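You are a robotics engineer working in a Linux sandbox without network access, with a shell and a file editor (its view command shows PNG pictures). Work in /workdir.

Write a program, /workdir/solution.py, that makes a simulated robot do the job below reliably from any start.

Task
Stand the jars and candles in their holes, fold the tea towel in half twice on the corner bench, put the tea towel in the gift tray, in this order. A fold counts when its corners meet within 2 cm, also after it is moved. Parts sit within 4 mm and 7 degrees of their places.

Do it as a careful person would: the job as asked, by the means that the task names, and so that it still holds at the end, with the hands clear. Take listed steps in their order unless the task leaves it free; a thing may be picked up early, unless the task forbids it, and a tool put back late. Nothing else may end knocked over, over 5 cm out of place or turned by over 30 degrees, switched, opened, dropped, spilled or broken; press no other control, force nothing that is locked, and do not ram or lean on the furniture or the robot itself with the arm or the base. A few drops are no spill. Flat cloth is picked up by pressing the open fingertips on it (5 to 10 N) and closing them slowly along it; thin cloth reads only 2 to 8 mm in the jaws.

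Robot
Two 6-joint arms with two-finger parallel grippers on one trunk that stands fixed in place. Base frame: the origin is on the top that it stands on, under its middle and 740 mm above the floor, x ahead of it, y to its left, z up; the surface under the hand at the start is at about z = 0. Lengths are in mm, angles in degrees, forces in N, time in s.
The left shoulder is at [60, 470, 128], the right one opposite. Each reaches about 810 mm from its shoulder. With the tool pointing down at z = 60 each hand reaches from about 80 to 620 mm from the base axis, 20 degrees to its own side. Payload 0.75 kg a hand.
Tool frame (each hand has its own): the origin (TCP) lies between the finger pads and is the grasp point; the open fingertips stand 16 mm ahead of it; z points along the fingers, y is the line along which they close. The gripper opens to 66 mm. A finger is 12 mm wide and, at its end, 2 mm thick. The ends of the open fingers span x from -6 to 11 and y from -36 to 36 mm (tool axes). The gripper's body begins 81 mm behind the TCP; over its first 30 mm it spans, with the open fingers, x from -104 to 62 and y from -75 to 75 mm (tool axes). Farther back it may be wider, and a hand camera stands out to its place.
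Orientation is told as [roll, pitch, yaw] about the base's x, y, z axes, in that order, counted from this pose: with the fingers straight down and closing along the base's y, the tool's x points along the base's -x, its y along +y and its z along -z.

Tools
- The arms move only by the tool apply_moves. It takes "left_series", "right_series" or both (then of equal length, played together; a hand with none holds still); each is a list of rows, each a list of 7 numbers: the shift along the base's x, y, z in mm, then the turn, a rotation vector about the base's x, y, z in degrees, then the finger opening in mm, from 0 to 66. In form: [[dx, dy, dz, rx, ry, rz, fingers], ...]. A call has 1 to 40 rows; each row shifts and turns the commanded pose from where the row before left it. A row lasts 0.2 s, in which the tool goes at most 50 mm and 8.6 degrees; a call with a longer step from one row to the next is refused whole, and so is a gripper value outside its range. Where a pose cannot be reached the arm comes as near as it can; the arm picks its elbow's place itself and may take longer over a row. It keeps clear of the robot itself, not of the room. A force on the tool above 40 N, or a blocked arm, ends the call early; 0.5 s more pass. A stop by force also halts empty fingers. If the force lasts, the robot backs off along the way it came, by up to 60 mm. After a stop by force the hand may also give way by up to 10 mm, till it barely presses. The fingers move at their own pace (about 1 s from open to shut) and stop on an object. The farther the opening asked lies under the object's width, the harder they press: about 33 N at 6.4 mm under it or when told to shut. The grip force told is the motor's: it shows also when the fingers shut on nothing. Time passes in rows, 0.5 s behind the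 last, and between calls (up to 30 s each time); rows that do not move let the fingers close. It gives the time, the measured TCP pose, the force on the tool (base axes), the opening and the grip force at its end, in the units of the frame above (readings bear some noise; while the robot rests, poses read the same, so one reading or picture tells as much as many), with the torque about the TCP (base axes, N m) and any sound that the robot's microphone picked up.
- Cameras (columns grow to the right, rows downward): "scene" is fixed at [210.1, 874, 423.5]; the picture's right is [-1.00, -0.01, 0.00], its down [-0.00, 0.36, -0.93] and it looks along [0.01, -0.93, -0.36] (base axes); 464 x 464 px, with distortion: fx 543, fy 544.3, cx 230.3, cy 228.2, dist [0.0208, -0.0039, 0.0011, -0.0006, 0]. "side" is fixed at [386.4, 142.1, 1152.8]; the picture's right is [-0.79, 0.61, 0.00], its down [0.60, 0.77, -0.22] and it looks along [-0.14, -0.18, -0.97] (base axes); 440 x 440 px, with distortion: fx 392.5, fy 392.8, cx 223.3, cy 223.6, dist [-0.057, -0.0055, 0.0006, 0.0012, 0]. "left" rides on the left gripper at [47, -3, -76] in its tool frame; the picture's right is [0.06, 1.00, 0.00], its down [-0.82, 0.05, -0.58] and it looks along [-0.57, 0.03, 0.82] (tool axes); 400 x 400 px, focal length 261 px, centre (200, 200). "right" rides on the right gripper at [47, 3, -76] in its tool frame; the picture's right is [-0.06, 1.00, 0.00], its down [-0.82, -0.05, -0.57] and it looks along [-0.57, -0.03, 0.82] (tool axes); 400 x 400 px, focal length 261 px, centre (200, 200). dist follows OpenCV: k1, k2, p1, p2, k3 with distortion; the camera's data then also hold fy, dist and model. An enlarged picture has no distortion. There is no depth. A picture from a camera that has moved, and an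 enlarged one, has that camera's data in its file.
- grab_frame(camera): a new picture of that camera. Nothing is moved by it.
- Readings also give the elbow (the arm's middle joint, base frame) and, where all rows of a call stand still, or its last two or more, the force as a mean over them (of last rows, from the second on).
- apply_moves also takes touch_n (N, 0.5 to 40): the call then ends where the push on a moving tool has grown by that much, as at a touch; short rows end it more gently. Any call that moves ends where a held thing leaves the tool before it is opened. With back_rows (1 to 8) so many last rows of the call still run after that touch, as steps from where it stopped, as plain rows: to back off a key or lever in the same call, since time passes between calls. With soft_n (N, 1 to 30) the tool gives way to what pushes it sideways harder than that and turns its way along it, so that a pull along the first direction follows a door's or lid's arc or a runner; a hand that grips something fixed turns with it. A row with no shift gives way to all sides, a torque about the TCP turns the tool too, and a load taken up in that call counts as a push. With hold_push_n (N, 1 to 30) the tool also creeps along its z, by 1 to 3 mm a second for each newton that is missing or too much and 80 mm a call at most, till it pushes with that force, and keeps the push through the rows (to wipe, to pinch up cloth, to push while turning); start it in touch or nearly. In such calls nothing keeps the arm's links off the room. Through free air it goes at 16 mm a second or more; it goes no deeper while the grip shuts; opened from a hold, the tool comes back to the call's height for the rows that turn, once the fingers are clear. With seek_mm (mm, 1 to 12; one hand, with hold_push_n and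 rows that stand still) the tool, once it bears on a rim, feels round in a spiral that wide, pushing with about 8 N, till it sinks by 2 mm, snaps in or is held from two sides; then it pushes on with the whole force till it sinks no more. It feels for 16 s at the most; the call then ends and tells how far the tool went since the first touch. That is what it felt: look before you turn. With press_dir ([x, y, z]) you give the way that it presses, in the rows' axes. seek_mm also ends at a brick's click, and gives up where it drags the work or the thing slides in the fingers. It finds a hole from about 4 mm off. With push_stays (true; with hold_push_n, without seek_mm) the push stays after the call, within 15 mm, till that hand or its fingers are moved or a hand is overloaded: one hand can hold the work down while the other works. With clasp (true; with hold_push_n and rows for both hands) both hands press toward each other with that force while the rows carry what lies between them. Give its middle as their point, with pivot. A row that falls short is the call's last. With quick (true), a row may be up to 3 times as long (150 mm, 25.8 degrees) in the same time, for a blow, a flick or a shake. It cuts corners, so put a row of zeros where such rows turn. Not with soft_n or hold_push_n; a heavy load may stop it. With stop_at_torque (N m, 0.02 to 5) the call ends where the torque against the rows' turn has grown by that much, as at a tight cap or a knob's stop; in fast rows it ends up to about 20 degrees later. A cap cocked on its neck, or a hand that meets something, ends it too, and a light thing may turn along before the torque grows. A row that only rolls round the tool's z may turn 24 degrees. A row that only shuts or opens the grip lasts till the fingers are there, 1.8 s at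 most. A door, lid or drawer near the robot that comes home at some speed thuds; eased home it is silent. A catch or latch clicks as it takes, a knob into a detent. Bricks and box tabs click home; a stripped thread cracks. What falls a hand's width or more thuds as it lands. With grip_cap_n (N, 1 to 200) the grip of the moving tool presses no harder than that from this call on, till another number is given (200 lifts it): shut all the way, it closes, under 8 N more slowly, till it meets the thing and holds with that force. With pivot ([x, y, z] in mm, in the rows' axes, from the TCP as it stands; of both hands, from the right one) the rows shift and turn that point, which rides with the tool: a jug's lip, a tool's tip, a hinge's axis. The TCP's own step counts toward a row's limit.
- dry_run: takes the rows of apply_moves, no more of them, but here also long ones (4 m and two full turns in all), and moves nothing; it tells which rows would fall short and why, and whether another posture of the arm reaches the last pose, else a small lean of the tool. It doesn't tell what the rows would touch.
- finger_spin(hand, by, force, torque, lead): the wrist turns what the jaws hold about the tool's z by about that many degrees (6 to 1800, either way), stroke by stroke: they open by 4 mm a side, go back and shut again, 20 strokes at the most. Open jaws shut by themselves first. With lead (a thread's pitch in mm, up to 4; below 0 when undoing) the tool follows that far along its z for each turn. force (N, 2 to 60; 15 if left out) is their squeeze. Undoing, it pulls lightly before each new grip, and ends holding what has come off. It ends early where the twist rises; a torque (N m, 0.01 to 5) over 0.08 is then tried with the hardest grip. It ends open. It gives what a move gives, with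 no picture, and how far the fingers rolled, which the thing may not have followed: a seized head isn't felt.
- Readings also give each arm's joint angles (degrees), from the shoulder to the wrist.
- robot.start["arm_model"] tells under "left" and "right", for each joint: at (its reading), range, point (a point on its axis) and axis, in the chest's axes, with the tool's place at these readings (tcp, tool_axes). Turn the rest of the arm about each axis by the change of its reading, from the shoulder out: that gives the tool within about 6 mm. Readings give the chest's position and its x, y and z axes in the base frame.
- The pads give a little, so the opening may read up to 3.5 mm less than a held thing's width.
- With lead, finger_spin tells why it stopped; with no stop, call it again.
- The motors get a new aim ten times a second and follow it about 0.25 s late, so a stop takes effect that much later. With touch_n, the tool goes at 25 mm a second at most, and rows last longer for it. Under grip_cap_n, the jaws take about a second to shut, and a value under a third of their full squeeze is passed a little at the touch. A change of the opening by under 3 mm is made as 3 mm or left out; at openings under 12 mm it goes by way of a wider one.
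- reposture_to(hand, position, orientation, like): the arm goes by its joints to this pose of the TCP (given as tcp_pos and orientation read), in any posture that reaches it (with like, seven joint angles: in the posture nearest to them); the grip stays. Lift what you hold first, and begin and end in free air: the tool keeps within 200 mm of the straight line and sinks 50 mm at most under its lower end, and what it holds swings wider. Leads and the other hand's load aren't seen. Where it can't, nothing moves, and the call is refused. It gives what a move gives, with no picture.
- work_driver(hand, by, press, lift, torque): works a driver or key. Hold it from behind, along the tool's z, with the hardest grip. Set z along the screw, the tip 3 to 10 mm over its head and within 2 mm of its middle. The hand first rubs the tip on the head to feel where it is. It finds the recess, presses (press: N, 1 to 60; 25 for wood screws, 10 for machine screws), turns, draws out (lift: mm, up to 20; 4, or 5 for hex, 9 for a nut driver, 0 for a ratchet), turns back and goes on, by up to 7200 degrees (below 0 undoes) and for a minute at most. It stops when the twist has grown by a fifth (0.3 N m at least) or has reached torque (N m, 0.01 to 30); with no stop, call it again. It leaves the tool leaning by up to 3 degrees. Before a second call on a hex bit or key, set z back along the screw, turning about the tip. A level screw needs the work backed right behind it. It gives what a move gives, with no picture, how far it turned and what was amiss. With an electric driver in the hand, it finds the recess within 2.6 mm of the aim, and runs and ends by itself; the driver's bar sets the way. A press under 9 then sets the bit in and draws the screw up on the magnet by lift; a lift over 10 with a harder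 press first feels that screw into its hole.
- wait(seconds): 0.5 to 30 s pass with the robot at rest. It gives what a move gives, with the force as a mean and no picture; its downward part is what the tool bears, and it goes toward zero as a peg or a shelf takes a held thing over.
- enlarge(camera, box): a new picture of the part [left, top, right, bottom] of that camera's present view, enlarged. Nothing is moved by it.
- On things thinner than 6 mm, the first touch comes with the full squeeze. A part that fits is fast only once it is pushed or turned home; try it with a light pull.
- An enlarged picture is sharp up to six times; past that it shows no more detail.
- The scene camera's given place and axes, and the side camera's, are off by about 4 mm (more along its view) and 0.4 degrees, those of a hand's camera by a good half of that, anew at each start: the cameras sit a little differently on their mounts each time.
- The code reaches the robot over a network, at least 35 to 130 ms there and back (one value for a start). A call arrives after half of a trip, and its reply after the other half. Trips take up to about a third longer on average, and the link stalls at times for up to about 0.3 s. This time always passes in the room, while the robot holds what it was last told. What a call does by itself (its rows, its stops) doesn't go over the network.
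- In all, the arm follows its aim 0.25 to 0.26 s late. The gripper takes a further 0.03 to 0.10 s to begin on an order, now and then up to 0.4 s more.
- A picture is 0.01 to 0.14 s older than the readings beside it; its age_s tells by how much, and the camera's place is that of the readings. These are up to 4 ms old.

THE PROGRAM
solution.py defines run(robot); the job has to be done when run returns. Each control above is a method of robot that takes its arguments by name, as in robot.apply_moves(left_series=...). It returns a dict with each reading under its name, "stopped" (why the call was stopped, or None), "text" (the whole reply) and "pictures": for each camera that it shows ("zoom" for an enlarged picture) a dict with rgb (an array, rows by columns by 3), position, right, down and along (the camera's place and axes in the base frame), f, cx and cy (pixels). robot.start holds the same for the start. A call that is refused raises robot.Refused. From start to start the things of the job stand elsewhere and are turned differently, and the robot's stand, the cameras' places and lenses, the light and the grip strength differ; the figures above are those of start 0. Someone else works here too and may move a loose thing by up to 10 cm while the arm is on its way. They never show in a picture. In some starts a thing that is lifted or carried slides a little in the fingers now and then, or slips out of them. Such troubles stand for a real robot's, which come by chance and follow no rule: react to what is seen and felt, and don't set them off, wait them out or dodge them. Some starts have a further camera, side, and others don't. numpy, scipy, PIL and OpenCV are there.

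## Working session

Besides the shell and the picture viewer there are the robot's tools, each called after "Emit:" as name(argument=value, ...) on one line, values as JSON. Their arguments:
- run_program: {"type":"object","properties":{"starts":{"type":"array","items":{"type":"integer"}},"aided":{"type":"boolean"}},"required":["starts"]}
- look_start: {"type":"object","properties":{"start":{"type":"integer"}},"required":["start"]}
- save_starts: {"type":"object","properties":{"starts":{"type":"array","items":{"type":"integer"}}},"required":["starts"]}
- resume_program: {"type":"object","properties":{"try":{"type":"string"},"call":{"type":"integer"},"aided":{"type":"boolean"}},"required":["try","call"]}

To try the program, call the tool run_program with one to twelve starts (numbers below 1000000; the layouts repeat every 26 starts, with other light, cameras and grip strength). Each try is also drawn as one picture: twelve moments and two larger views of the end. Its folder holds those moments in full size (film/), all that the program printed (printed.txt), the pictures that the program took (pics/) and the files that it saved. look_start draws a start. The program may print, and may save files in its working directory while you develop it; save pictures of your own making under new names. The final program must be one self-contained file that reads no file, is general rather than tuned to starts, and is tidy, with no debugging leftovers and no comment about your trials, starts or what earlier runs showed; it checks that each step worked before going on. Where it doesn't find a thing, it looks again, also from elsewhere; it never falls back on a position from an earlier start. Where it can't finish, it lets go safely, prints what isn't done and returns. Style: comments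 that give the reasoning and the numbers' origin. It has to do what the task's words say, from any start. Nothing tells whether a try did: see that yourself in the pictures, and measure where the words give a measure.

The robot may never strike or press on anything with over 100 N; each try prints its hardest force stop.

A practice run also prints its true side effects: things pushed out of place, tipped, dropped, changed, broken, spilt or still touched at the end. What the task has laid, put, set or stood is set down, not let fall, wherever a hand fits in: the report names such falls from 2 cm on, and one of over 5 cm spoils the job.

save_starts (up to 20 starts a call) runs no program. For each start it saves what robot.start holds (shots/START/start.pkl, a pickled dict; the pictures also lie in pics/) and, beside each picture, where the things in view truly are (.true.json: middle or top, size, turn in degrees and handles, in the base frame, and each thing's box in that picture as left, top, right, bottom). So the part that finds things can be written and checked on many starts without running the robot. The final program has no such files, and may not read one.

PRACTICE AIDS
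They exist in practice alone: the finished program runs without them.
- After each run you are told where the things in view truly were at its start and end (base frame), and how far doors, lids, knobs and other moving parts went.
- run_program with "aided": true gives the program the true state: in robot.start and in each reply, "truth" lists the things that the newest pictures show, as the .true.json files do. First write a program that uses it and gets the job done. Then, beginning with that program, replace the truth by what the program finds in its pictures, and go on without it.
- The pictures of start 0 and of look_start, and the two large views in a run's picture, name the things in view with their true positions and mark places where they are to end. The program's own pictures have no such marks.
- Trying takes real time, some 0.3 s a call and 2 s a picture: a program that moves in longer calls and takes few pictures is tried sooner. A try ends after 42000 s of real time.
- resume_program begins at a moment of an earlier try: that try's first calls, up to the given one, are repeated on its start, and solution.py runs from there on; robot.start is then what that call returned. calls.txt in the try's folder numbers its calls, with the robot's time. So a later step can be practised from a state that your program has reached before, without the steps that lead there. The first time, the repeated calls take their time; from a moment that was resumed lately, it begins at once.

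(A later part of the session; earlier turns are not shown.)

```bash
cd /workdir && cat exp/common.py
```

```text
def setup(robot,cal=None):
    global SPY,S,b,e,L,R
    S=SPY=Spy(robot); b=Body(S); L,R=b.arm[LEFT],b.arm[RIGHT]
    if cal is None:
        e=Eyes(b); survey_arms(b,e); save_cal(); return
    st=pickle.load(open('/workdir/shots/0/start.pkl','rb'))
    e=Eyes.__new__(Eyes); e.body,e.robot=b,S; e.survey=Survey(b); _f=type('F',(),{'start':st}); e.room=Eyes(Body(_f)).room
    e.mount,e.tint,e.survey.covariance,tp,terms=pickle.load(open(f'/workdir/runs/{cal}/cal.pkl','rb'))[:5]
    e.survey.tray=Tray(tp); S.start=dict(S.start); S.start['pictures']={h:st['pictures'][h] for h in HANDS}
    for h in HANDS: b.arm[h].bias.terms=terms[h]
    save_cal()
def save_cal():
    pickle.dump((e.mount,e.tint,e.survey.covariance,e.tray.pose,{h:b.arm[h].bias.terms for h in HANDS}),open(f'cal.pkl','wb'))
def best_grip(hand,p,close_dir,sgns=(90,-90)):
    best=None
    for sgn in sgns:
        for lean in range(-40,41,5):
            yaw=close_dir+sgn; A=tool_axes(yaw,lean); q=vec(p[:2],0)-16*A[:,2]
            m=min(joint_margin(hand,q,A),joint_margin(hand,q+60*UP,A))
            sc=min(m,4)*20-abs(lean)-abs(joints(hand,q,A)[5])*.05
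            if best is None or sc>best[0]: best=(sc,A,m,yaw,lean)
    return best[1]
TIP=vec(3.7,0,16)
def tip(h):
    p,A=b.arm[h].pose; return p+A@TIP
def at_tip(p,A,z=0): return vec(p[:2],z)-A@TIP,A
def xpinch(goals,op=50,push=8,steps=16,hover=45,z=0,lift=30,height=100,press=4):
    hs=list(goals)
    b.travel({h:at_tip(p,A,z+hover) for h,(p,A) in goals.items()},opening=op,height=height)
    b.follow({h:[at_tip(p,A,z+16)] for h,(p,A) in goals.items()},speed=100,rest=1)
    b.follow({h:[at_tip(p,A,z-1)] for h,(p,A) in goals.items()},speed=40,rest=1)
    for h in hs:
        a=b.arm[h]; t1=tip(h); roll=lambda:np.degrees(a.axes[2,1]); r0=roll()
        b.fingers([h],[op]*press,hold_push_n=push); t0=tip(h); r1=roll()
        st=b.fingers([h],list(np.linspace(op,0,steps+1)[1:]),hold_push_n=push)
        if st: b.fingers([h],[0,0])
        m='pinch %s aim %s down %s press %s shut %s roll %.1f %.1f %.1f'%(h[0],goals[h][0][:2],t1,t0,tip(h),r0,r1,roll()); print(m,a.opening,a.grip,st and 'stop')
    if lift:
        b.shift({h:(0,0,lift+20) for h in hs},rows=3); print('  lifted',[(int(tip(h)[2]),b.arm[h].opening,b.arm[h].grip) for h in hs])
def carry(h,p,yaw,lean=0):
    # tip at p; tilts outward as little as the reach needs
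    out=heading(p-SHOULDER[h])
    for t in range(0,91,3):
        A=turn(-t*toward(out+90))@tool_axes(yaw,lean); q=p-A@TIP
        if joint_margin(h,q,A)>3: return q,A
    print('unreachable',h,p); return q,A
def pair(keys,y0,hw,yaw=0):
    return {h:[carry(h,vec(x,y0+SIDE[h]*hw,z),yaw,lean) for x,z,lean in keys] for h in HANDS}
def stretch(limit=4,n=12):
    for i in range(n):
        b.shift({LEFT:(0,3,0),RIGHT:(0,-3,0)},rows=1); t=(R.force[1]-L.force[1])/2
        if t>5+limit: break
    print('stretch %.0f tension %.1f'%(norm(tip(LEFT)-tip(RIGHT)),t),L.opening,R.opening); return norm(tip(LEFT)-tip(RIGHT))
OFF=vec(-2,2,0)
def keep(pic):
    pickle.dump(dict(hand=pic.hand,lens=(pic.lens.place,pic.lens.axes,pic.lens.focal,pic.lens.centre),tool=pic.tool,opening=b.arm[pic.hand].opening,tint=pic.tint,truth=S.truth),open(f'k{S.np:03d}.pkl','wb')); return pic
_look=Eyes.look
Eyes.look=lambda self,*a,**k: keep(_look(self,*a,**k))
def view(h,eye,target,roll=0,**k):
    b.travel({h:view_pose(h,vec(eye),vec(target),roll)},opening=66); return e.look(h,**k)
def stripe_y(pic,x,near):
    plan=Plan((x-20,near-35),(x+20,near+35),1.0); red=plan.draw(pic.lens,(pic.yellow<-.4)&pic.free,2).mean(1)
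    return (red*plan.xy[:,0,1]).sum()/red.sum()
def jaws(h):
    return keep(e.picture(h,S.enlarge(camera=h,box=[130,70,270,210])['pictures']['zoom']))
def snap(at=(300,50,0),half=260,park=True,msg=''):
    if park: b.travel({h:(vec(250,SIDE[h]*400,280),tool_axes(0)) for h in HANDS},opening=66,height=100)
    S.zoomat('side',at,half); return S.towel(msg)
def down(goals,op,hover=45,z=0,height=100):
    b.travel({h:at_tip(p,A,z+hover) for h,(p,A) in goals.items()},opening=op,height=height)
    b.follow({h:[at_tip(p,A,z+16)] for h,(p,A) in goals.items()},speed=100,rest=1)
    b.follow({h:[at_tip(p,A,z-1)] for h,(p,A) in goals.items()},speed=40,rest=1,bearing=True)
def up(hs,by=60):
    b.shift({h:(0,0,by+20) for h in hs},rows=4)
def wipe(h,p,by,A,op=40,push=6,step=8):
    down({h:(p,A)},op); b.fingers([h],[op]*3,hold_push_n=push); t0=tip(h)
    st=b.shift({h:by},rows=int(norm(by)/step)+1,hold_push_n=push); print('wipe',t0,tip(h),b.arm[h].force,st); up([h])
def pinch2(goals,op=44,push=8,steps=16,lift=30):
    hs=list(goals); down(goals,op)
    b.fingers(hs,[op]*4,hold_push_n=push); t0={h:tip(h) for h in hs}
    st=b.fingers(hs,list(np.linspace(op,0,steps+1)[1:]),hold_push_n=push)
    if st: b.fingers(hs,[0,0])
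    t1={h:tip(h) for h in hs}
    b.shift({h:(0,0,lift+20) for h in hs},rows=3)
    for h in hs: print('pinch',h[0],'aim',goals[h][0][:2],'press',t0[h],'shut',t1[h],'up',tip(h),b.arm[h].opening,st and 'stop')
def unpinch(hs,op=44,push=5,steps=10):
    b.fingers(hs,[0]*3,hold_push_n=push)
    b.fingers(hs,list(np.linspace(0,op,steps+1)[1:])+[op],hold_push_n=push); print('unpinch',[tip(h) for h in hs]); up(hs)
def inset(C,i,u,v):
    # point u along the long edge and v along the short edge from corner i
    return vec((C[i]+u*unit(C[i^1]-C[i])+v*unit(C[3-i]-C[i]))[:2],0)-OFF
def duo(mid,angle,hw,lean,roll=0):
    # hands either side of mid; angle = direction in which the closing line points (0: along x); roll tips the fingers that way
    out={}
    for h in HANDS:
        A=turn(-roll*toward(angle+90))@tool_axes(angle-90*SIDE[h],lean); p=vec(mid)+SIDE[h]*hw*toward(angle+90); out[h]=(p-A@TIP,A)
        if joint_margin(h,*out[h])<0: print('reach',h,p,joint_margin(h,*out[h]))
    return out
def duopath(keys,hw,lean,**k):
    P=[duo(m,a,hw,lean,r) for m,a,r in keys]; return b.follow({h:[p[h] for p in P] for h in HANDS},**k)
def gaps():
    C=S.corners(); print('gaps',[int(norm(C[i]-C[j])) for i,j in((0,1),(3,2),(0,3),(1,2),(0,2),(1,3))])
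def corners(): S.grab_frame(camera='side'); return S.corners()
def pull_apart(mid,ang,half,by,push=4,op=60):
    P=duo(mid,ang,half,5); down({h:(P[h][0]+P[h][1]@TIP,P[h][1]) for h in HANDS},op,height=45); b.fingers(HANDS,[op]*2,hold_push_n=push)
    d=toward(ang+90); b.shift({h:SIDE[h]*by*d for h in HANDS},rows=int(by/5),hold_push_n=push); f=(R.force-L.force)@d/2; s=norm(tip(LEFT)-tip(RIGHT))-2*half; up(HANDS,30); return round(f,1),round(s)
def drag2(P0,P1,lean=20,push=4,op=40):
    a0=heading(P0[LEFT]-P0[RIGHT])-90; down({h:(P0[h],tool_axes(a0-90*SIDE[h],lean)) for h in HANDS},op); b.fingers(HANDS,[op]*2,hold_push_n=push)
    n=int(max(norm(P1[h]-P0[h]) for h in HANDS)/10)+1; da=wrap(heading(P1[LEFT]-P1[RIGHT])-90-a0)
    b.apply({h:[vec((P1[h]-P0[h])/n,0,0,da/n,op).tolist()]*n for h in HANDS},hold_push_n=push); up(HANDS)
def drag_axes(h,pts):
    best=None
    for yaw in range(0,360,15):
        for lean in (0,10,20,30):
            A=tool_axes(yaw,lean); m=min(joint_margin(h,*at_tip(p,A,z)) for p in pts for z in (0,60))
            sc=20*min(m-3,0)-.5*lean-.1*abs(wrap(yaw-heading(pts[0]-SHOULDER[h])))
            if best is None or sc>best[0]: best=(sc,A)
    return best[1]
def drags(D,push=4,op=0,step=14):
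    # D: hand -> list of points
    A={h:drag_axes(h,D[h]) for h in D}; hs=list(D)
    for h in hs: down({h:(D[h][0],A[h])},op,height=130)
    b.fingers(hs,[op]*2,hold_push_n=push)
    for k in range(1,len(D[hs[0]])):
        d={h:vec((D[h][k]-tip(h))[:2],0) for h in hs}; st=b.shift(d,rows=int(max(norm(v) for v in d.values())/step)+1,hold_push_n=push)
    print('drag',[(tip(h),b.arm[h].force) for h in hs],st); up(hs,80)
CLOSE=[40,36,32,28,24,20,16,12,0]
def ridge(P,lean=15,op=44,push=8):
    a=heading(P[LEFT]-P[RIGHT])-90; down({h:(P[h],tool_axes(a-90*SIDE[h],lean)) for h in HANDS},op); b.fingers(HANDS,[op]*3,hold_push_n=push)
    st=b.fingers(HANDS,[o for o in range(op-4,11,-4)]+[0],hold_push_n=push)
    if st: b.fingers(HANDS,[0,0])
    print('ridge',L.opening,R.opening,st and st[:20]); return (P[LEFT]+P[RIGHT])/2,a,norm(P[LEFT]-P[RIGHT])/2
def duo2(mid,angle,hw,roll=0,least=15):
    for lean in range(least,80,3):
        out={}
        for h in HANDS:
            A=turn(-roll*toward(angle+90))@tool_axes(angle-90*SIDE[h],lean); p=vec(mid)+SIDE[h]*hw*toward(angle+90); out[h]=(p-A@TIP,A)
        if min(joint_margin(h,*out[h]) for h in HANDS)>2: return out
    print('reach',mid); return out
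def duogo(keys,hw,least=15,**k):
    P=[duo2(m,a,hw,r,least) for m,a,r in keys]; return b.follow({h:[p[h] for p in P] for h in HANDS},**k)
def slide(h,anchor,out,op0=28,op1=16,push=6,dz=2.0):
    # anchor finger at `anchor`, the other one op0 further in (against `out`)
    A=best_grip(h,anchor,heading(out)); mid=anchor-out*(op0/2+1)-OFF; C=corners(); ax=np.cross(UP,out); tilt=lambda o:np.degrees(dz/(o+2))
    down({h:(mid,turn(ax*tilt(op0))@A)},op0,height=50,z=2); b.fingers([h],[op0]*3,hold_push_n=push)
    ops=list(range(op0-4,op1-1,-4))
    st=b.apply({h:[vec(out*2,ax*(tilt(o)-tilt(o+4)),o).tolist() for o in ops]+[[0]*6+[op1]]},hold_push_n=push)
    b.move(h,b.arm[h].place+40*UP); C2=corners()
    print('slide',h[0],dz,push,op0,op1,'out',int(heading(out)),'moved',np.round((C2-C)@out),st or ''); gaps()
def flat(v): return vec(v[:2],0)
def align1(dzs,push=6,tol=6):
    for dz in dzs:
        C=corners(); opts=[]
        for t,u,t2,u2,h in ((0,1,3,2,LEFT),(3,2,0,1,RIGHT)):
            side=unit(flat(C[u]-C[u2])); free=np.cross(side,UP)*SIDE[h]
            opts+=[((C[u]-C[t])@n,h,flat(C[u]),n,o) for n,o in ((side,free),(free,side))]
        g,h,c,n,o=max(opts,key=lambda x:x[0])
        if g<tol: break
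        st=int(np.clip(4*round((g-2)/4),4,12)); slide(h,c-30*o-n*max(3,g-16),n,16+st,16,push,dz)
def hold(mid,ang,hw,who,roll=0):
    # who: hand -> (end +-1 along ang, yaw flip, lean); roll about the line, fingers tipped toward ang+90; each hand rolls as reach needs
    out={}
    for h,(end,flip,lean) in who.items():
        p=vec(mid)+end*hw*toward(ang)
        for dr in sorted(range(-60,61,3),key=abs):
            A=turn((roll+dr)*toward(ang))@tool_axes(ang+flip,lean); out[h]=(p-A@TIP,A)
            if joint_margin(h,*out[h])>2: break
        if dr: print('roll',h[0],roll+dr,end=' ')
    c=clearance(out)
    if c<15: print('clear',int(c),end=' ')
    return out
def holdgo(keys,hw,who,**k):
    P=[hold(m,a,hw,who,r) for m,a,r in keys]; return b.follow({h:[p[h] for p in P] for h in HANDS},**k)
def ridge2(mid,ang,hw,who,op=44,push=8,z=2):
    P=hold(vec(mid[:2],z+60),ang,hw,who)
    b.travel({h:(P[h][0]+vec(0,SIDE[h]*130,40),P[h][1]) for h in HANDS},opening=op,height=100); b.follow({h:[P[h]] for h in HANDS})
    holdgo([(vec(mid[:2],z+16),ang,0)],hw,who,speed=100); holdgo([(vec(mid[:2],z-1),ang,0)],hw,who,speed=40,bearing=True)
    b.fingers(HANDS,[op]*3,hold_push_n=push); st=b.fingers(HANDS,[o for o in range(op-4,11,-4)]+[0],hold_push_n=push)
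    if st: b.fingers(HANDS,[0,0])
    print('ridge',L.opening,R.opening,st and st[:20])
def fold2(ye=75,bias=3,x=None):
    C=corners(); l,r=flat(C[0]+C[1])/2,flat(C[2]+C[3])/2; n=unit(l-r); d=np.cross(n,UP); hw=72; who={LEFT:(1,0,2),RIGHT:(-1,0,23)}
    mid=(l+r)/2-OFF-(22+hw)*d+bias*n; a=heading(d); ridge2(mid,a,hw,who); x=x or mid[0]
    holdgo([(mid+50*UP,a,0),((x,mid[1],110),0,0),((x,ye,155),0,0),((x,ye+15,155),0,0)],hw,who,speed=100,rest=4); S.towel()
    holdgo([((x,ye+s,z),0,r) for s,z,r in ((24,123,0),(0,100,0),(-52,55,0),(-90,27,5),(-113,16,10))],hw,who,speed=80,rest=2)
    b.fingers(HANDS,[28]); b.follow({h:[(b.arm[h].place+vec(0,-10,60),b.arm[h].axes)] for h in HANDS},speed=100)
    b.follow({h:[(b.arm[h].place+vec(0,SIDE[h]*150,60),b.arm[h].axes)] for h in HANDS})
def trial(h,p,close,op,push,lean=0,yaw=None,still=0,step=4,lift=20,cam='scene'):
    # one pinch; still=+-1: the finger on that side of `close` stays put
    yaw=close-90*SIDE[h] if yaw is None else yaw; A=tool_axes(yaw,lean); down({h:(flat(p)-OFF,A)},op,z=2,height=70)
    b.fingers([h],[op]*3,hold_push_n=push); ops=[op]+list(range(op-step,11,-step))+[0]
    st=b.apply({h:[vec(still*toward(close)*(o0-o)/2,0,0,0,o).tolist() for o0,o in zip(ops,ops[1:])]},hold_push_n=push)
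    if st: b.fingers([h],[0,0])
    o=b.arm[h].opening; b.move(h,b.arm[h].place+lift*UP); print('trial',h[0],'op',op,'push',push,'lean',lean,'still',still,'->',o,b.arm[h].opening,st and st[:15])
    S.zoomat(cam,tip(h),60); b.move(h,b.arm[h].place-(lift-6)*UP); b.fingers([h],[40]); b.move(h,b.arm[h].place+50*UP)
def scoop_pose(h,p,into,elev,op,sign=None):
    # lower fingertip's outer edge at p, fingers pointing along `into` and down by elev
    best=None
    for s in ((1,-1) if sign is None else (sign,)):
        z=np.cos(np.radians(elev))*into-np.sin(np.radians(elev))*UP; x=s*np.cross(UP,into); y=np.cross(z,x); A=np.c_[x,y,z]
        q=vec(p)-A@vec(TIP[0],-np.sign(y[2])*(op/2+2),16); m=joint_margin(h,q,A)
        if best is None or m>best[0]: best=(m,q,A)
    if best[0]<0: print('scoop reach',best[0])
    return best[1:]
def scoop(h,edge,into,elev=45,op=24,depth=22,push=3,anchor=None,lift=45,cam='scene',back=12):
    p=flat(edge)-OFF-back*into; P=lambda z:scoop_pose(h,p+z*UP,into,elev,op); hs=[h]
    if anchor is not None:
        o=OTHER[h]; down({o:(flat(anchor),drag_axes(o,[anchor]))},0,z=2); b.fingers([o],[0]*3,hold_push_n=4)
    b.travel({h:P(40)},opening=op,height=80); b.follow({h:[P(12)]},speed=100); b.follow({h:[P(-1)]},speed=40,bearing=True)
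    b.fingers([h],[op]*3,hold_push_n=push,press_dir=[0,0,-1]); t0=tip(h)
    b.shift({h:(back+depth)*into},rows=8,hold_push_n=push,press_dir=[0,0,-1]); t1=tip(h); S.zoomat(cam,p+20*into,60)
    # shut about the lower finger
    y=b.arm[h].axes[:,1]; y=y*np.sign(y[2]); b.apply({h:[vec(-y*op/4,0,0,0,op/2).tolist(),vec(-y*op/4+3*UP,0,0,0,0).tolist(),[0]*7]},bearing=True)
    o1=b.arm[h].opening
    if anchor is not None: up([OTHER[h]],40)
    b.move(h,b.arm[h].place+lift*UP); print('scoop',elev,'push',push,t0,t1,'->',o1,b.arm[h].opening); S.zoomat(cam,tip(h),60)
    b.move(h,b.arm[h].place-(lift-8)*UP); b.fingers([h],[30]); b.move(h,b.arm[h].place-40*into+10*UP); b.move(h,b.arm[h].place+50*UP)
def sweep2(edge,ang,hw,who,into,op=40,ins=22,push=6,dz=1.5):
    # both hands: outer finger sweeps the edge up against the inner one. edge = middle point on the edge
    mid=flat(edge)-OFF+into*(ins-op/2); r=np.degrees(dz/op)*np.sign(into@toward(ang+90))
    P=hold(mid+60*UP,ang,hw,who); b.travel({h:(P[h][0]+vec(0,SIDE[h]*130,40),P[h][1]) for h in who},opening=op,height=100); b.follow({h:[P[h]] for h in who})
    holdgo([(mid+18*UP,ang,r)],hw,who,speed=100); holdgo([(mid+1*UP,ang,r)],hw,who,speed=40,bearing=True)
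    hs=list(who); b.fingers(hs,[op]*3,hold_push_n=push); ops=[op]+list(range(op-4,11,-4))+[0]
    st=b.apply({h:[vec(into*(o0-o)/2,0,0,0,o).tolist() for o0,o in zip(ops,ops[1:])] for h in hs},hold_push_n=push)
    if st: b.fingers(hs,[0,0])
    print('sweep',[(b.arm[h].opening,tip(h)) for h in hs],st and st[:20])
def hold1(h,p,trav,roll,yaw,lean=0):
    for dr in sorted(range(-60,61,3),key=abs):
        A=turn((roll+dr)*np.cross(UP,trav))@tool_axes(yaw,lean); out=(vec(p)-A@TIP,A)
        if joint_margin(h,*out)>2: break
    if dr: print('roll',roll+dr,end=' ')
    return out
def sweep1(h,edge,into,op=40,ins=22,push=6,dz=1.5,z=1):
    mid=flat(edge)-OFF+into*(ins-op/2); r=-np.degrees(dz/op); yaw=max((heading(into)+90,heading(into)-90),key=lambda y:joint_margin(h,mid,tool_axes(y))-.01*abs(wrap(y-heading(mid-SHOULDER[h]))))
    b.travel({h:hold1(h,mid+60*UP,into,r,yaw)},opening=op,height=100); b.follow({h:[hold1(h,mid+18*UP,into,r,yaw)]},speed=100); b.follow({h:[hold1(h,mid+z*UP,into,r,yaw)]},speed=40,bearing=True)
    b.fingers([h],[op]*3,hold_push_n=push); ops=[op]+list(range(op-4,11,-4))+[0]
    st=b.apply({h:[vec(into*(o0-o)/2,0,0,0,o).tolist() for o0,o in zip(ops,ops[1:])]},hold_push_n=push)
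    if st: b.fingers([h],[0,0])
    print('sweep',b.arm[h].opening,tip(h),st and st[:20]); return yaw
def spade(head,elev,spin):
    # fingers point toward `head`, down by elev; spin 0: tool x level, to the left of head
    f=toward(head); z=np.cos(np.radians(elev))*f-np.sin(np.radians(elev))*UP; x=np.cross(UP,f); return turn(z*spin)@np.c_[x,np.cross(z,x),z]
def flap(p0,p1,d,along=19,depth=8,op=44,over=0,z=None):
    h=LEFT; n0=np.cross(d,UP); hd=heading(-d); A=spade(hd,45,0); low=vec(TIP[0],-np.sign(A[2,1])*(op/2+2),16)
    g=p0-OFF+along*n0-depth*d; P=lambda back,zz:(g+back*d+zz*UP-A@low,A)
    b.travel({h:P(55,50)},opening=op,height=100); b.follow({h:[P(55,12)]},speed=100); b.follow({h:[P(55,-1)]},speed=40,bearing=True)
    b.fingers([h],[op]*2,hold_push_n=2,press_dir=[0,0,-1]); b.shift({h:flat(P(0,0)[0]-b.arm[h].place)},rows=8,hold_push_n=2,press_dir=[0,0,-1]); z(g)
    y=A[:,1]*np.sign(A[2,1]); b.follow({h:[(g+5*UP-A@low,A)]},speed=60,rest=0)
    b.apply({h:[vec(-y*op/8,0,0,0,op*k/4).tolist() for k in (3,2,1,0)]+[[0]*7]}); print('scoop',b.arm[h].opening,tip(h)); z(g)
    c=corners()[1]; ct=b.arm[h].axes.T@(c-OFF-b.arm[h].place); print('corner in tool',ct); ct=vec(TIP[0]-along,0,8)
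    n=unit(p1-p0); m=(p0+p1)/2-OFF; r=norm(p1-p0)/2; path=[]
    sg=np.sign(np.cross(A[:,2],-A[:,0])[2])
    for t in np.linspace(0,1,9)[1:]:
        B=spade(hd+59*t,45,sg*180*t); q=m+(-np.cos(np.pi*t)*r+over*t)*n+(.95*r*np.sin(np.pi*t)+12+8*t)*UP; path.append((q-B@ct,B))
        if joint_margin(h,*path[-1])<0: print('margin',t,joints(h,*path[-1]))
    b.follow({h:path[:4]},speed=100); z(m+50*UP); b.follow({h:path[4:]},speed=100); z(m+50*UP); S.towel()
    b.fingers([h],[24]); B=path[-1][1]; f=unit(flat(B[:,2])); b.follow({h:[(b.arm[h].place-35*f+8*UP,B),(b.arm[h].place-45*f+70*UP,B)]},speed=60); z(m+50*UP)
def flap2(p0,p1,K0,d,u=25,depth=18,op=30,over=0,z=None,h=LEFT,zs=-1):
    n0=np.cross(d,UP); s=unit(K0-p0); f=np.cross(UP,s); h0=heading(f); h1=heading(n0); g=p0-OFF+u*s
    side=min((90,-90),key=lambda k:abs(wrap((h0+h1)/2+k-heading(g-SHOULDER[h]))))
    up45=(f+UP)/2**.5; P=lambda a,zz,o=op:hold1(h,g+a*f+zz*UP+up45*(o/2+2),f,-45,h0+side)
    b.travel({h:P(-15,50)},opening=op,height=100); b.follow({h:[P(-15,zs+13)]},speed=100); b.follow({h:[P(-15,zs)]},speed=40,bearing=True)
    b.fingers([h],[op]*2,hold_push_n=2,press_dir=[0,0,-1]); b.shift({h:flat(P(depth,0)[0]-b.arm[h].place)},rows=6,hold_push_n=2,press_dir=[0,0,-1]); z(g)
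    b.follow({h:[P(depth,zs+4)]},speed=60,rest=0,bearing=True)
    b.apply({h:[vec(-up45*op/6,0,0,0,op*k/3).tolist() for k in (2,1,0)]+[[0]*7]},bearing=True); print('scoop',b.arm[h].opening,tip(h)); z(g)
    a=flat(tip(h)); e_=p1-OFF-u*d+(over-depth)*n0; m=(a+e_)/2; r=(e_-a)/2; path=[]
    for t in np.linspace(0,1,9)[1:]:
        hd=h0+wrap(h1-h0)*t; path.append(hold1(h,m-np.cos(np.pi*t)*r+(.9*norm(r)*np.sin(np.pi*t)+5+9*t)*UP,toward(hd),-45+75*t,hd+side))
    b.follow({h:path[:4]},speed=100); z(m+50*UP); b.follow({h:path[4:]},speed=100); z(m+50*UP); S.towel()
    b.fingers([h],[24]); B=path[-1][1]; b.follow({h:[hold1(h,e_+25*n0+16*UP,n0,20,h1+side),hold1(h,e_+35*n0+70*UP,n0,0,h1+side)]},speed=60); z(m+50*UP)
def page(p0,p1,K0,d,u=25,op=50,z=None,h=LEFT,zt=24,elev=45):
    s=unit(K0-p0); f=np.cross(UP,s); n=unit(p1-p0); hd=heading(f+n); g=p0-OFF+u*s; f=toward(hd)
    side=min((90,-90),key=lambda k:abs(wrap(hd+k-heading(g-SHOULDER[h]))))
    def P(q,zz,el=elev):
        upv=np.sin(np.radians(el))*f+np.cos(np.radians(el))*UP; return hold1(h,q+zz*UP+upv*(op/2+2),f,el-90,hd+side)
    b.travel({h:P(g-15*f,50)},opening=op,height=100); b.follow({h:[P(g-15*f,12)]},speed=100); b.follow({h:[P(g-15*f,1)]},speed=40,bearing=True)
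    a=p0-OFF; L_=norm(p1-p0)
    b.follow({h:[P(g+10*f,1),P(a+40*n,zt+6),P(a+65*n,zt+6)]},speed=60,bearing=True); z(g+30*n)
    for k,zz in ((.55,zt),(.7,zt-3),(.85,zt-6),(1.12,zt-8)):
        b.follow({h:[P(a+k*L_*n,zz)]},speed=70); z((p0+p1)/2+20*UP)
    b.move(h,b.arm[h].place+60*UP)
def both_views(x0,y0):
    b.travel({h:looking_at(h,vec(x0-60,y0+SIDE[h]*130,380),vec(x0+60,y0+SIDE[h]*70,0),180-15*SIDE[h]) for h in HANDS},opening=66,height=150)
    return [e.look(h) for h in HANDS]
```

```bash
cd /workdir && cat src/30_picture.py src/40_tray.py
```

```text
# ---------------------------------------------------------------- pictures

def blur(image, sigma):
    return cv2.GaussianBlur(image.astype(np.float32), (0, 0), sigma)


def sample(image, pixels, outside=0.0):
    """The image's values at the (column, row) pairs in `pixels`."""
    shape = pixels.shape[:-1]
    flat = np.nan_to_num(pixels.reshape(-1, 2), nan=-9.0)
    return ndimage.map_coordinates(image, flat.T[::-1], order=1, cval=outside, output=float).reshape(shape)


def disc(radius):
    return cv2.getStructuringElement(cv2.MORPH_ELLIPSE, (2 * int(radius) + 1,) * 2)


def grow(mask, radius):
    return cv2.dilate(mask.astype(np.uint8), disc(radius)) > 0


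def shrink(mask, radius):
    return cv2.erode(mask.astype(np.uint8), disc(radius)) > 0


class Lens:
    """A pinhole camera; the columns of `axes` are its right, down and along."""

    def __init__(self, place, axes, focal, centre):
        self.place, self.axes, self.focal, self.centre = place, axes, focal, centre

    def moved(self, change):
        """This camera turned about itself by change[:3] and shifted by change[3:]."""
        return Lens(self.place + change[3:], turn(change[:3]) @ self.axes, self.focal, self.centre)

    def pixels(self, points):
        seen = (points - self.place) @ self.axes
        depth = np.where(seen[..., 2:] > 1, seen[..., 2:], np.nan)
        return self.focal * seen[..., :2] / depth + self.centre

    def rays(self, pixels):
        flat = (np.asarray(pixels, float) - self.centre) / self.focal
        return np.concatenate([flat, np.ones_like(flat[..., :1])], -1) @ self.axes.T

    def on_level(self, pixels, height):
        """Where the pixels' rays meet the level plane at that height."""
        rays = self.rays(pixels)
        return self.place + rays * (height - self.place[2]) / np.minimum(rays[..., 2:], -1e-6)


class Plan:
    """A level grid over part of the bench: x runs along its columns, y along its rows."""

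    def __init__(self, low, high, step):
        self.low, self.step = vec(low[:2]), step
        self.xy = np.dstack(np.meshgrid(np.arange(low[0], high[0], step), np.arange(low[1], high[1], step)))
        self.shape = self.xy.shape[:2]

    def points(self, height):
        return np.dstack([self.xy, np.full(self.shape, float(height))])

    def draw(self, lens, image, height):
        """A picture's channel as it would look from above if all lay at that height."""
        at = np.nan_to_num(lens.pixels(self.points(height)), nan=-9.0).astype(np.float32)
        return cv2.remap(image.astype(np.float32), at[..., 0], at[..., 1], cv2.INTER_LINEAR)

    def cell(self, points):
        return (np.asarray(points)[..., :2] - self.low) / self.step

    def place(self, cells):
        return np.asarray(cells) * self.step + self.low


# One finger's outline as the hand camera sees it, in tool axes, with the jaws shut; measured
# in pictures: its flank, its end and its inner edge. The hull encloses all of it that shows.
FINGER_OUTLINE = np.array([[11.7, 4.0, 4.0], [8.8, 0.2, 16.0], [-1.4, 0.2, 16.0], [-9.0, 2.4, -4.0]])
FINGER_HULL = np.array([[10, -0.5, 17], [-2.5, -0.5, 17], [10, 3, 17], [-33, 7, -62], [22, 4, -30],
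                        [23, 25, -30], [-33, 36, -62]], float)


class Picture:
    """A hand camera's picture with its true pose and its colours told apart.

    Colours are logarithms of channel ratios, counted from the bench's own tint, so that they
    depend neither on shade nor on the camera's colour cast. Measured this way, `warmth` (red to
    blue) is -0.1 on the towel's white, 0 on the bench, 0.2 on the board and 0.7 on the tray;
    `yellow` (green to blue, less red to green) is 0 on all these, 0.5 on wax, over 0.7 on
    lids and below -0.5 on red."""

    def __init__(self, hand, rgb, lens, tool, opening, tint=None):
        self.hand, self.lens, self.tool = hand, lens, tool
        self.rgb = rgb.astype(np.float32)
        self.free = ~self.fingers(opening)
        log = np.log(blur(self.rgb, 0.9) + 3)
        ratios = np.dstack([log[..., 0] - log[..., 1], log[..., 1] - log[..., 2]])
        self.tint = self.bench_tint(ratios) if tint is None else tint
        red, green = np.moveaxis(ratios - self.tint, -1, 0).astype(np.float32)
        self.warmth, self.yellow, self.redness = red + green, green - red, red
        self.light = blur(self.rgb[..., :2].mean(2), 0.6)

    def fingers(self, opening):
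        place, axes = self.tool
        mask = np.zeros(self.rgb.shape[:2], np.uint8)
        for side in (1, -1):
            corners = (FINGER_HULL + [0, opening / 2, 0]) * [1, side, 1]
            pixels = self.lens.pixels(corners @ axes.T + place)
            cv2.fillConvexPoly(mask, cv2.convexHull(np.round(pixels).astype(np.int32)), 1)
        return mask > 0

    def bench_tint(self, ratios):
        """The commonest pale, warm tint among the pixels that fall on the bench."""
        rows, columns = np.indices(self.free.shape)
        spots = self.lens.on_level(np.dstack([columns, rows]), 0)
        use = self.free & (self.rgb.min(2) > 45) & (abs(spots[..., 0] - 280) < 300) & (abs(spots[..., 1]) < 560)
        counts, reds, greens = np.histogram2d(*ratios[use].T, bins=110, range=[[-0.2, 0.24], [-0.1, 0.34]])
        peak = np.unravel_index(blur(counts, 4).argmax(), counts.shape)
        return vec(reds[peak[0]], greens[peak[1]]) + 0.002

    @property
    def wood(self):
        return self.free & (self.warmth > 0.38) & (abs(self.yellow - 0.04) < 0.2) & (self.light > 12)

    @property
    def bench(self):
        return self.free & (abs(self.warmth - 0.02) < 0.07) & (abs(self.yellow) < 0.1) & (self.light > 35)

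    @property
    def gold(self):
        # A lid's highlight runs over the red channel's range, and so looks less warm than it is.
        warm = (self.redness > -0.12) & (self.warmth > 0.5) | (self.rgb[..., 0] > 240)
        return (self.free | (self.light > 30)) & (self.yellow > 0.28) & warm

    @property
    def goldness(self):
        """Linear in the pixel's mix, like `woodiness`: 0 on bench and wood, above 0 on wax and lids."""
        red, green, blue = np.moveaxis(blur(self.rgb, 0.6), -1, 0)
        excess = green - np.sqrt(red * blue) * np.exp((self.tint[1] - self.tint[0]) / 2)
        return np.clip(excess, 0, 25) * ((self.redness > -0.2) | (red > 240))

    @property
    def woodiness(self):
        """Linear in the pixel's mix, so that it places edges truly: 0 on the bench, however shaded."""
        return blur(self.rgb[..., 0] - self.rgb[..., 2] * np.exp(self.tint.sum()), 0.6)


def find_edges(image, pixels, normals, span, floor):
    """Along each normal, the offset within `span` pixels where the image rises most steeply."""
    offsets = np.arange(-span, span + 0.01, 0.25)
    line = pixels[:, None] + offsets[:, None] * normals[:, None]
    rise = (sample(image, line + 0.8 * normals[:, None], np.nan)
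            - sample(image, line - 0.8 * normals[:, None], np.nan))
    best = np.nan_to_num(rise, nan=-1e9).argmax(1)
    steepest = rise[np.arange(len(best)), best]
    return offsets[best], (steepest > floor) & (best > 0) & (best < len(offsets) - 1) & ~np.isnan(rise).any(1)


def fit_edges(outline, measure, start, spread, spans):
    """Fits a model's parameters so that its outline lies on the picture's edges.

    outline(x) gives the outline's pixels and those of points just beside them, along the
    outline and across it; measure(pixels, normals, span) gives offsets and their validity;
    `spread` is how far each parameter may be expected from `start`.
    Gives the parameters, their information matrix and which points lie on an edge."""
    x = vec(start)
    for span in spans:
        pixels, along, across = outline(x)
        normals = (along - pixels)[:, ::-1] * [1, -1]
        normals /= np.linalg.norm(normals, axis=1, keepdims=True) + 1e-9
        normals *= np.sign(((across - pixels) * normals).sum(1))[:, None]
        offsets, valid = measure(pixels, normals, span)
        edges = (pixels + offsets[:, None] * normals)[valid]

        def misfit(x):
            return np.nan_to_num(((outline(x)[0][valid] - edges) * normals[valid]).sum(1))

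        scale = max(0.5, span / 5)
        for _ in range(4):
            error = misfit(x)
            slopes = np.array([misfit(x + d) - error for d in np.diag(np.full(len(x), 1e-2))]).T / 1e-2
            weighted = slopes.T / (scale ** 2 + error ** 2)
            information = weighted @ slopes
            prior = np.diag(1 / vec(spread) ** 2)
            x = x - np.linalg.solve(information + prior, weighted @ error + prior @ (x - start))
    valid[valid] = abs(misfit(x)) < 1.0
    return x, information, valid


def camera_offset(picture):
    """How far the camera sits from its told place on the hand (tool axes), from the open fingers."""
    place, axes = picture.tool
    points, along, across = [], [], []
    for side in (1, -1):
        corners = (FINGER_OUTLINE + [0, 33, 0]) * [1, side, 1]
        for a, b, outward in zip(corners, corners[1:], ([0, 0, 1], [0, -side, 0], [0, -side, 0])):
            for share in np.linspace(0.15, 0.85, 12):
                points.append(a + share * (b - a))
                along.append(unit(b - a))
                across.append(outward)
    points, along, across = (np.array(v) @ axes.T for v in (points, along, across))
    points = points + place

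    def outline(offset):
        lens = picture.lens.moved(vec(0, 0, 0, axes @ offset))
        return lens.pixels(points), lens.pixels(points + along), lens.pixels(points + across)

    # The fingers are dark and without colour: all else is brighter in at least one channel.
    bright = np.minimum(blur(picture.rgb.max(2), 0.6), 130)
    offset, _, on_edge = fit_edges(outline, lambda *at: find_edges(bright, *at, floor=8),
                                   np.zeros(3), [3, 3, 3], (16, 10, 5, 3))
    return offset, on_edge.mean()


# ---------------------------------------------------------------- the gift tray

# Measured in pictures, in the tray's own frame: x across it, y toward the holes.
TRAY_HALF, TRAY_TOP, TRAY_FLOOR = vec(128, 155), 24.0, 6.0
BAY_MIDDLE, BAY_HALF = vec(0, -57), vec(120, 90)
JAR, CANDLE = "jar", "candle"
HOLE_RADIUS = {JAR: 19.5, CANDLE: 11.5}
HOLES = [(kind, vec(x, y)) for kind, y in ((JAR, 122), (CANDLE, 62)) for x in (-75, 0, 75)]


def box_sides(middle, half, count):
    """Points along a rectangle's sides and the outward normal at each."""
    points, normals = [], []
    for normal in ((1, 0), (0, 1), (-1, 0), (0, -1)):
        for share in np.linspace(-0.95, 0.95, count):
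            points.append(middle + half * (vec(normal) + share * vec(normal[::-1])))
            normals.append(normal)
    return np.array(points), np.array(normals, float)


def circle(count):
    angles = np.linspace(0, 2 * np.pi, count, endpoint=False)
    return np.stack([np.cos(angles), np.sin(angles)], 1)


def raised(points, height):
    points = np.asarray(points, float)
    return np.concatenate([points[..., :2], np.broadcast_to(height, points.shape[:-1])[..., None]], -1)


class Tray:
    """The tray's pose on the bench: x, y and yaw."""

    def __init__(self, pose):
        self.pose = vec(pose)

    def to_base(self, points, height):
        return raised(points, height) @ turn_z(self.pose[2]).T + vec(self.pose[:2], 0)

    def to_own(self, points):
        return ((raised(points, 0) - vec(self.pose[:2], 0)) @ turn_z(self.pose[2]))[..., :2]

    def distance(self, points):
        """Level distance from the tray's outline; below 0 inside."""
        return box_distance(self.to_own(points), TRAY_HALF)


def box_distance(points, half):
    beyond = abs(points) - half
    return np.linalg.norm(np.maximum(beyond, 0), axis=-1) + np.minimum(beyond.max(-1), 0)


def search_tray(picture):
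    """Rough tray poses, best first: its outline must hold the wood, and its holes be dark."""
    plan = Plan((-80, -860), (800, 300), 4.0)
    wood = plan.draw(picture.lens, picture.wood, TRAY_TOP)
    bench = plan.draw(picture.lens, picture.bench, TRAY_TOP)
    if wood.sum() * plan.step ** 2 < 12000:
        return []
    light = plan.draw(picture.lens, np.log(picture.light + 5), TRAY_TOP)
    usual = blur(light * wood, 7) / (blur(wood, 7) + 1e-3)
    dark = blur(np.clip(usual - light, -0.1, 0.5) * (wood > 0.9), 1.0)
    reach = 56
    pattern = Plan((-reach * plan.step,) * 2, ((reach + 1) * plan.step,) * 2, plan.step)
    found = []
    for yaw in range(0, 360, 4):
        own = Tray((0, 0, yaw)).to_own(pattern.xy)
        rim = box_distance(own, TRAY_HALF)
        bay = box_distance(own - BAY_MIDDLE, BAY_HALF)
        holes = np.min([np.linalg.norm(own - at, axis=2) - HOLE_RADIUS[kind] for kind, at in HOLES], axis=0)
        shaded = 1.0 * (holes < 0) + 0.5 * ((bay < 0) & (bay > -12)) - 0.25 * ((holes > 3) & (bay > 3) & (rim < 0))
        score = sum(cv2.matchTemplate(image, weight.astype(np.float32), cv2.TM_CCORR)
                    for image, weight in ((wood - bench, rim < 0), (dark, 12 * shaded)))
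        _, best, _, cell = cv2.minMaxLoc(score)
        found.append((best, vec(plan.place(vec(cell) + reach), yaw)))
    found.sort(key=lambda entry: -entry[0])
    distinct = []
    for _, pose in found:
        if all(abs(wrap(pose[2] - other[2])) > 40 for other in distinct):
            distinct.append(pose)
    return distinct[:4]


def fit_tray(picture, tray, spread, spans, start=np.zeros(6)):
    """The camera's turn and shift that lay the tray's outline and holes on the picture's edges.

    Gives that change, its information matrix, the number of points that lie on an edge, and
    their share of those that are in view."""
    ring = circle(32)
    inner = [box_sides(BAY_MIDDLE, BAY_HALF, 20)] + [(at + HOLE_RADIUS[kind] * ring, ring) for kind, at in HOLES]
    outer, outward = box_sides(0, TRAY_HALF, 24)
    # Where the camera faces a side of the tray, the outline against the bench is its foot.
    facing = ((tray.to_own(picture.lens.place) - outer) * outward).sum(1) > 0
    own = np.vstack([outer] + [points for points, _ in inner])
    normals = np.vstack([-outward] + [normals for _, normals in inner])
    is_outer = np.arange(len(own)) < len(outer)
    heights = np.full(len(own), TRAY_TOP)
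    heights[:len(outer)][facing] = 0
    points = [tray.to_base(own + step, heights) for step in (0, normals[:, ::-1] * [1, -1], normals)]
    wood, woodiness = picture.wood, picture.woodiness
    red = blur(picture.rgb[..., 0], 0.6)
    plain = grow(wood, 1) | grow(picture.free & (abs(picture.warmth - 0.1) < 0.15), 2) & picture.free
    in_view = np.zeros(len(own), bool)

    def outline(change):
        lens = picture.lens.moved(change)
        return [lens.pixels(p) for p in points]

    def measure(pixels, across, span):
        offsets, valid = find_edges(red, pixels, across, span, 5)
        offsets[is_outer], valid[is_outer] = find_edges(woodiness, pixels[is_outer], across[is_outer], span, 10)
        before, behind = (pixels + (offsets + step)[:, None] * across for step in (-3, 3))
        clear = (sample(wood, behind) > 0.9) & (np.where(is_outer, sample(plain, before), sample(wood, before)) > 0.9)
        in_view[:] = (sample(wood | picture.bench, pixels - 3 * across) > 0.9) & (
            sample(wood | picture.bench, pixels + 3 * across) > 0.9)
        return offsets, valid & clear

    change, information, on_edge = fit_edges(outline, measure, start, spread, spans)
    return change, information, int(on_edge.sum()), (on_edge & in_view).sum() / max(in_view.sum(), 1)


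class Survey:
    """A Kalman filter over both arms' hidden errors and the tray's pose, fed by views of the tray."""

    # What the model of the arms leaves unexplained in one view: degrees, then mm.
    VIEW_NOISE = np.diag(vec([0.15] * 3, [0.6] * 3) ** 2)

    def __init__(self, body):
        self.bias = {hand: body.arm[hand].bias for hand in HANDS}
        self.tray = None
        self.covariance = np.diag(vec(PoseBias.SPREAD, PoseBias.SPREAD, 0, 0, 0) ** 2)

    def loosen_tray(self, shift, yaw):
        self.covariance[-3:, -3:] += np.diag(vec(shift, shift, yaw) ** 2)

    def restart_tray(self, pose):
        self.tray = Tray(pose)
        self.covariance[-3:], self.covariance[:, -3:] = 0, 0
        self.loosen_tray(60, 20)

    def slopes(self, picture):
        """How the camera's pose, taken relative to the tray, follows the filter's state."""
        size = len(PoseBias.SPREAD)
        effect = self.bias[picture.hand].effect(*picture.read_pose)
        effect[3:] += np.radians(cross_matrix(picture.tool[0] - picture.lens.place)) @ effect[:3]
        slopes = np.zeros((6, len(self.covariance)))
        first = HANDS.index(picture.hand) * size
        slopes[:, first:first + size] = effect
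        slopes[3:5, -3:-1] = -np.eye(2)
        slopes[:, -1] = -vec(UP, np.radians(np.cross(UP, picture.lens.place - vec(self.tray.pose[:2], 0))))
        return slopes

    def doubt(self, picture):
        slopes = self.slopes(picture)
        return slopes @ self.covariance @ slopes.T + self.VIEW_NOISE

    def surprise(self, picture, change, information):
        return float(change @ np.linalg.solve(self.doubt(picture) + self.noise(information), change))

    @staticmethod
    def noise(information):
        # Neighbouring edge points err together, so they are worth less than their number.
        return np.linalg.inv(information / 3 + np.diag(1 / vec([8] * 3, [80] * 3) ** 2))

    def learn(self, picture, change, information):
        slopes = self.slopes(picture)
        gain = self.covariance @ slopes.T @ np.linalg.inv(self.doubt(picture) + self.noise(information))
        self.covariance -= gain @ slopes @ self.covariance
        self.covariance = (self.covariance + self.covariance.T) / 2
        step = gain @ change
        for hand, terms in zip(HANDS, np.split(step[:-3], 2)):
            self.bias[hand].terms += terms
        self.tray.pose += step[-3:]
```

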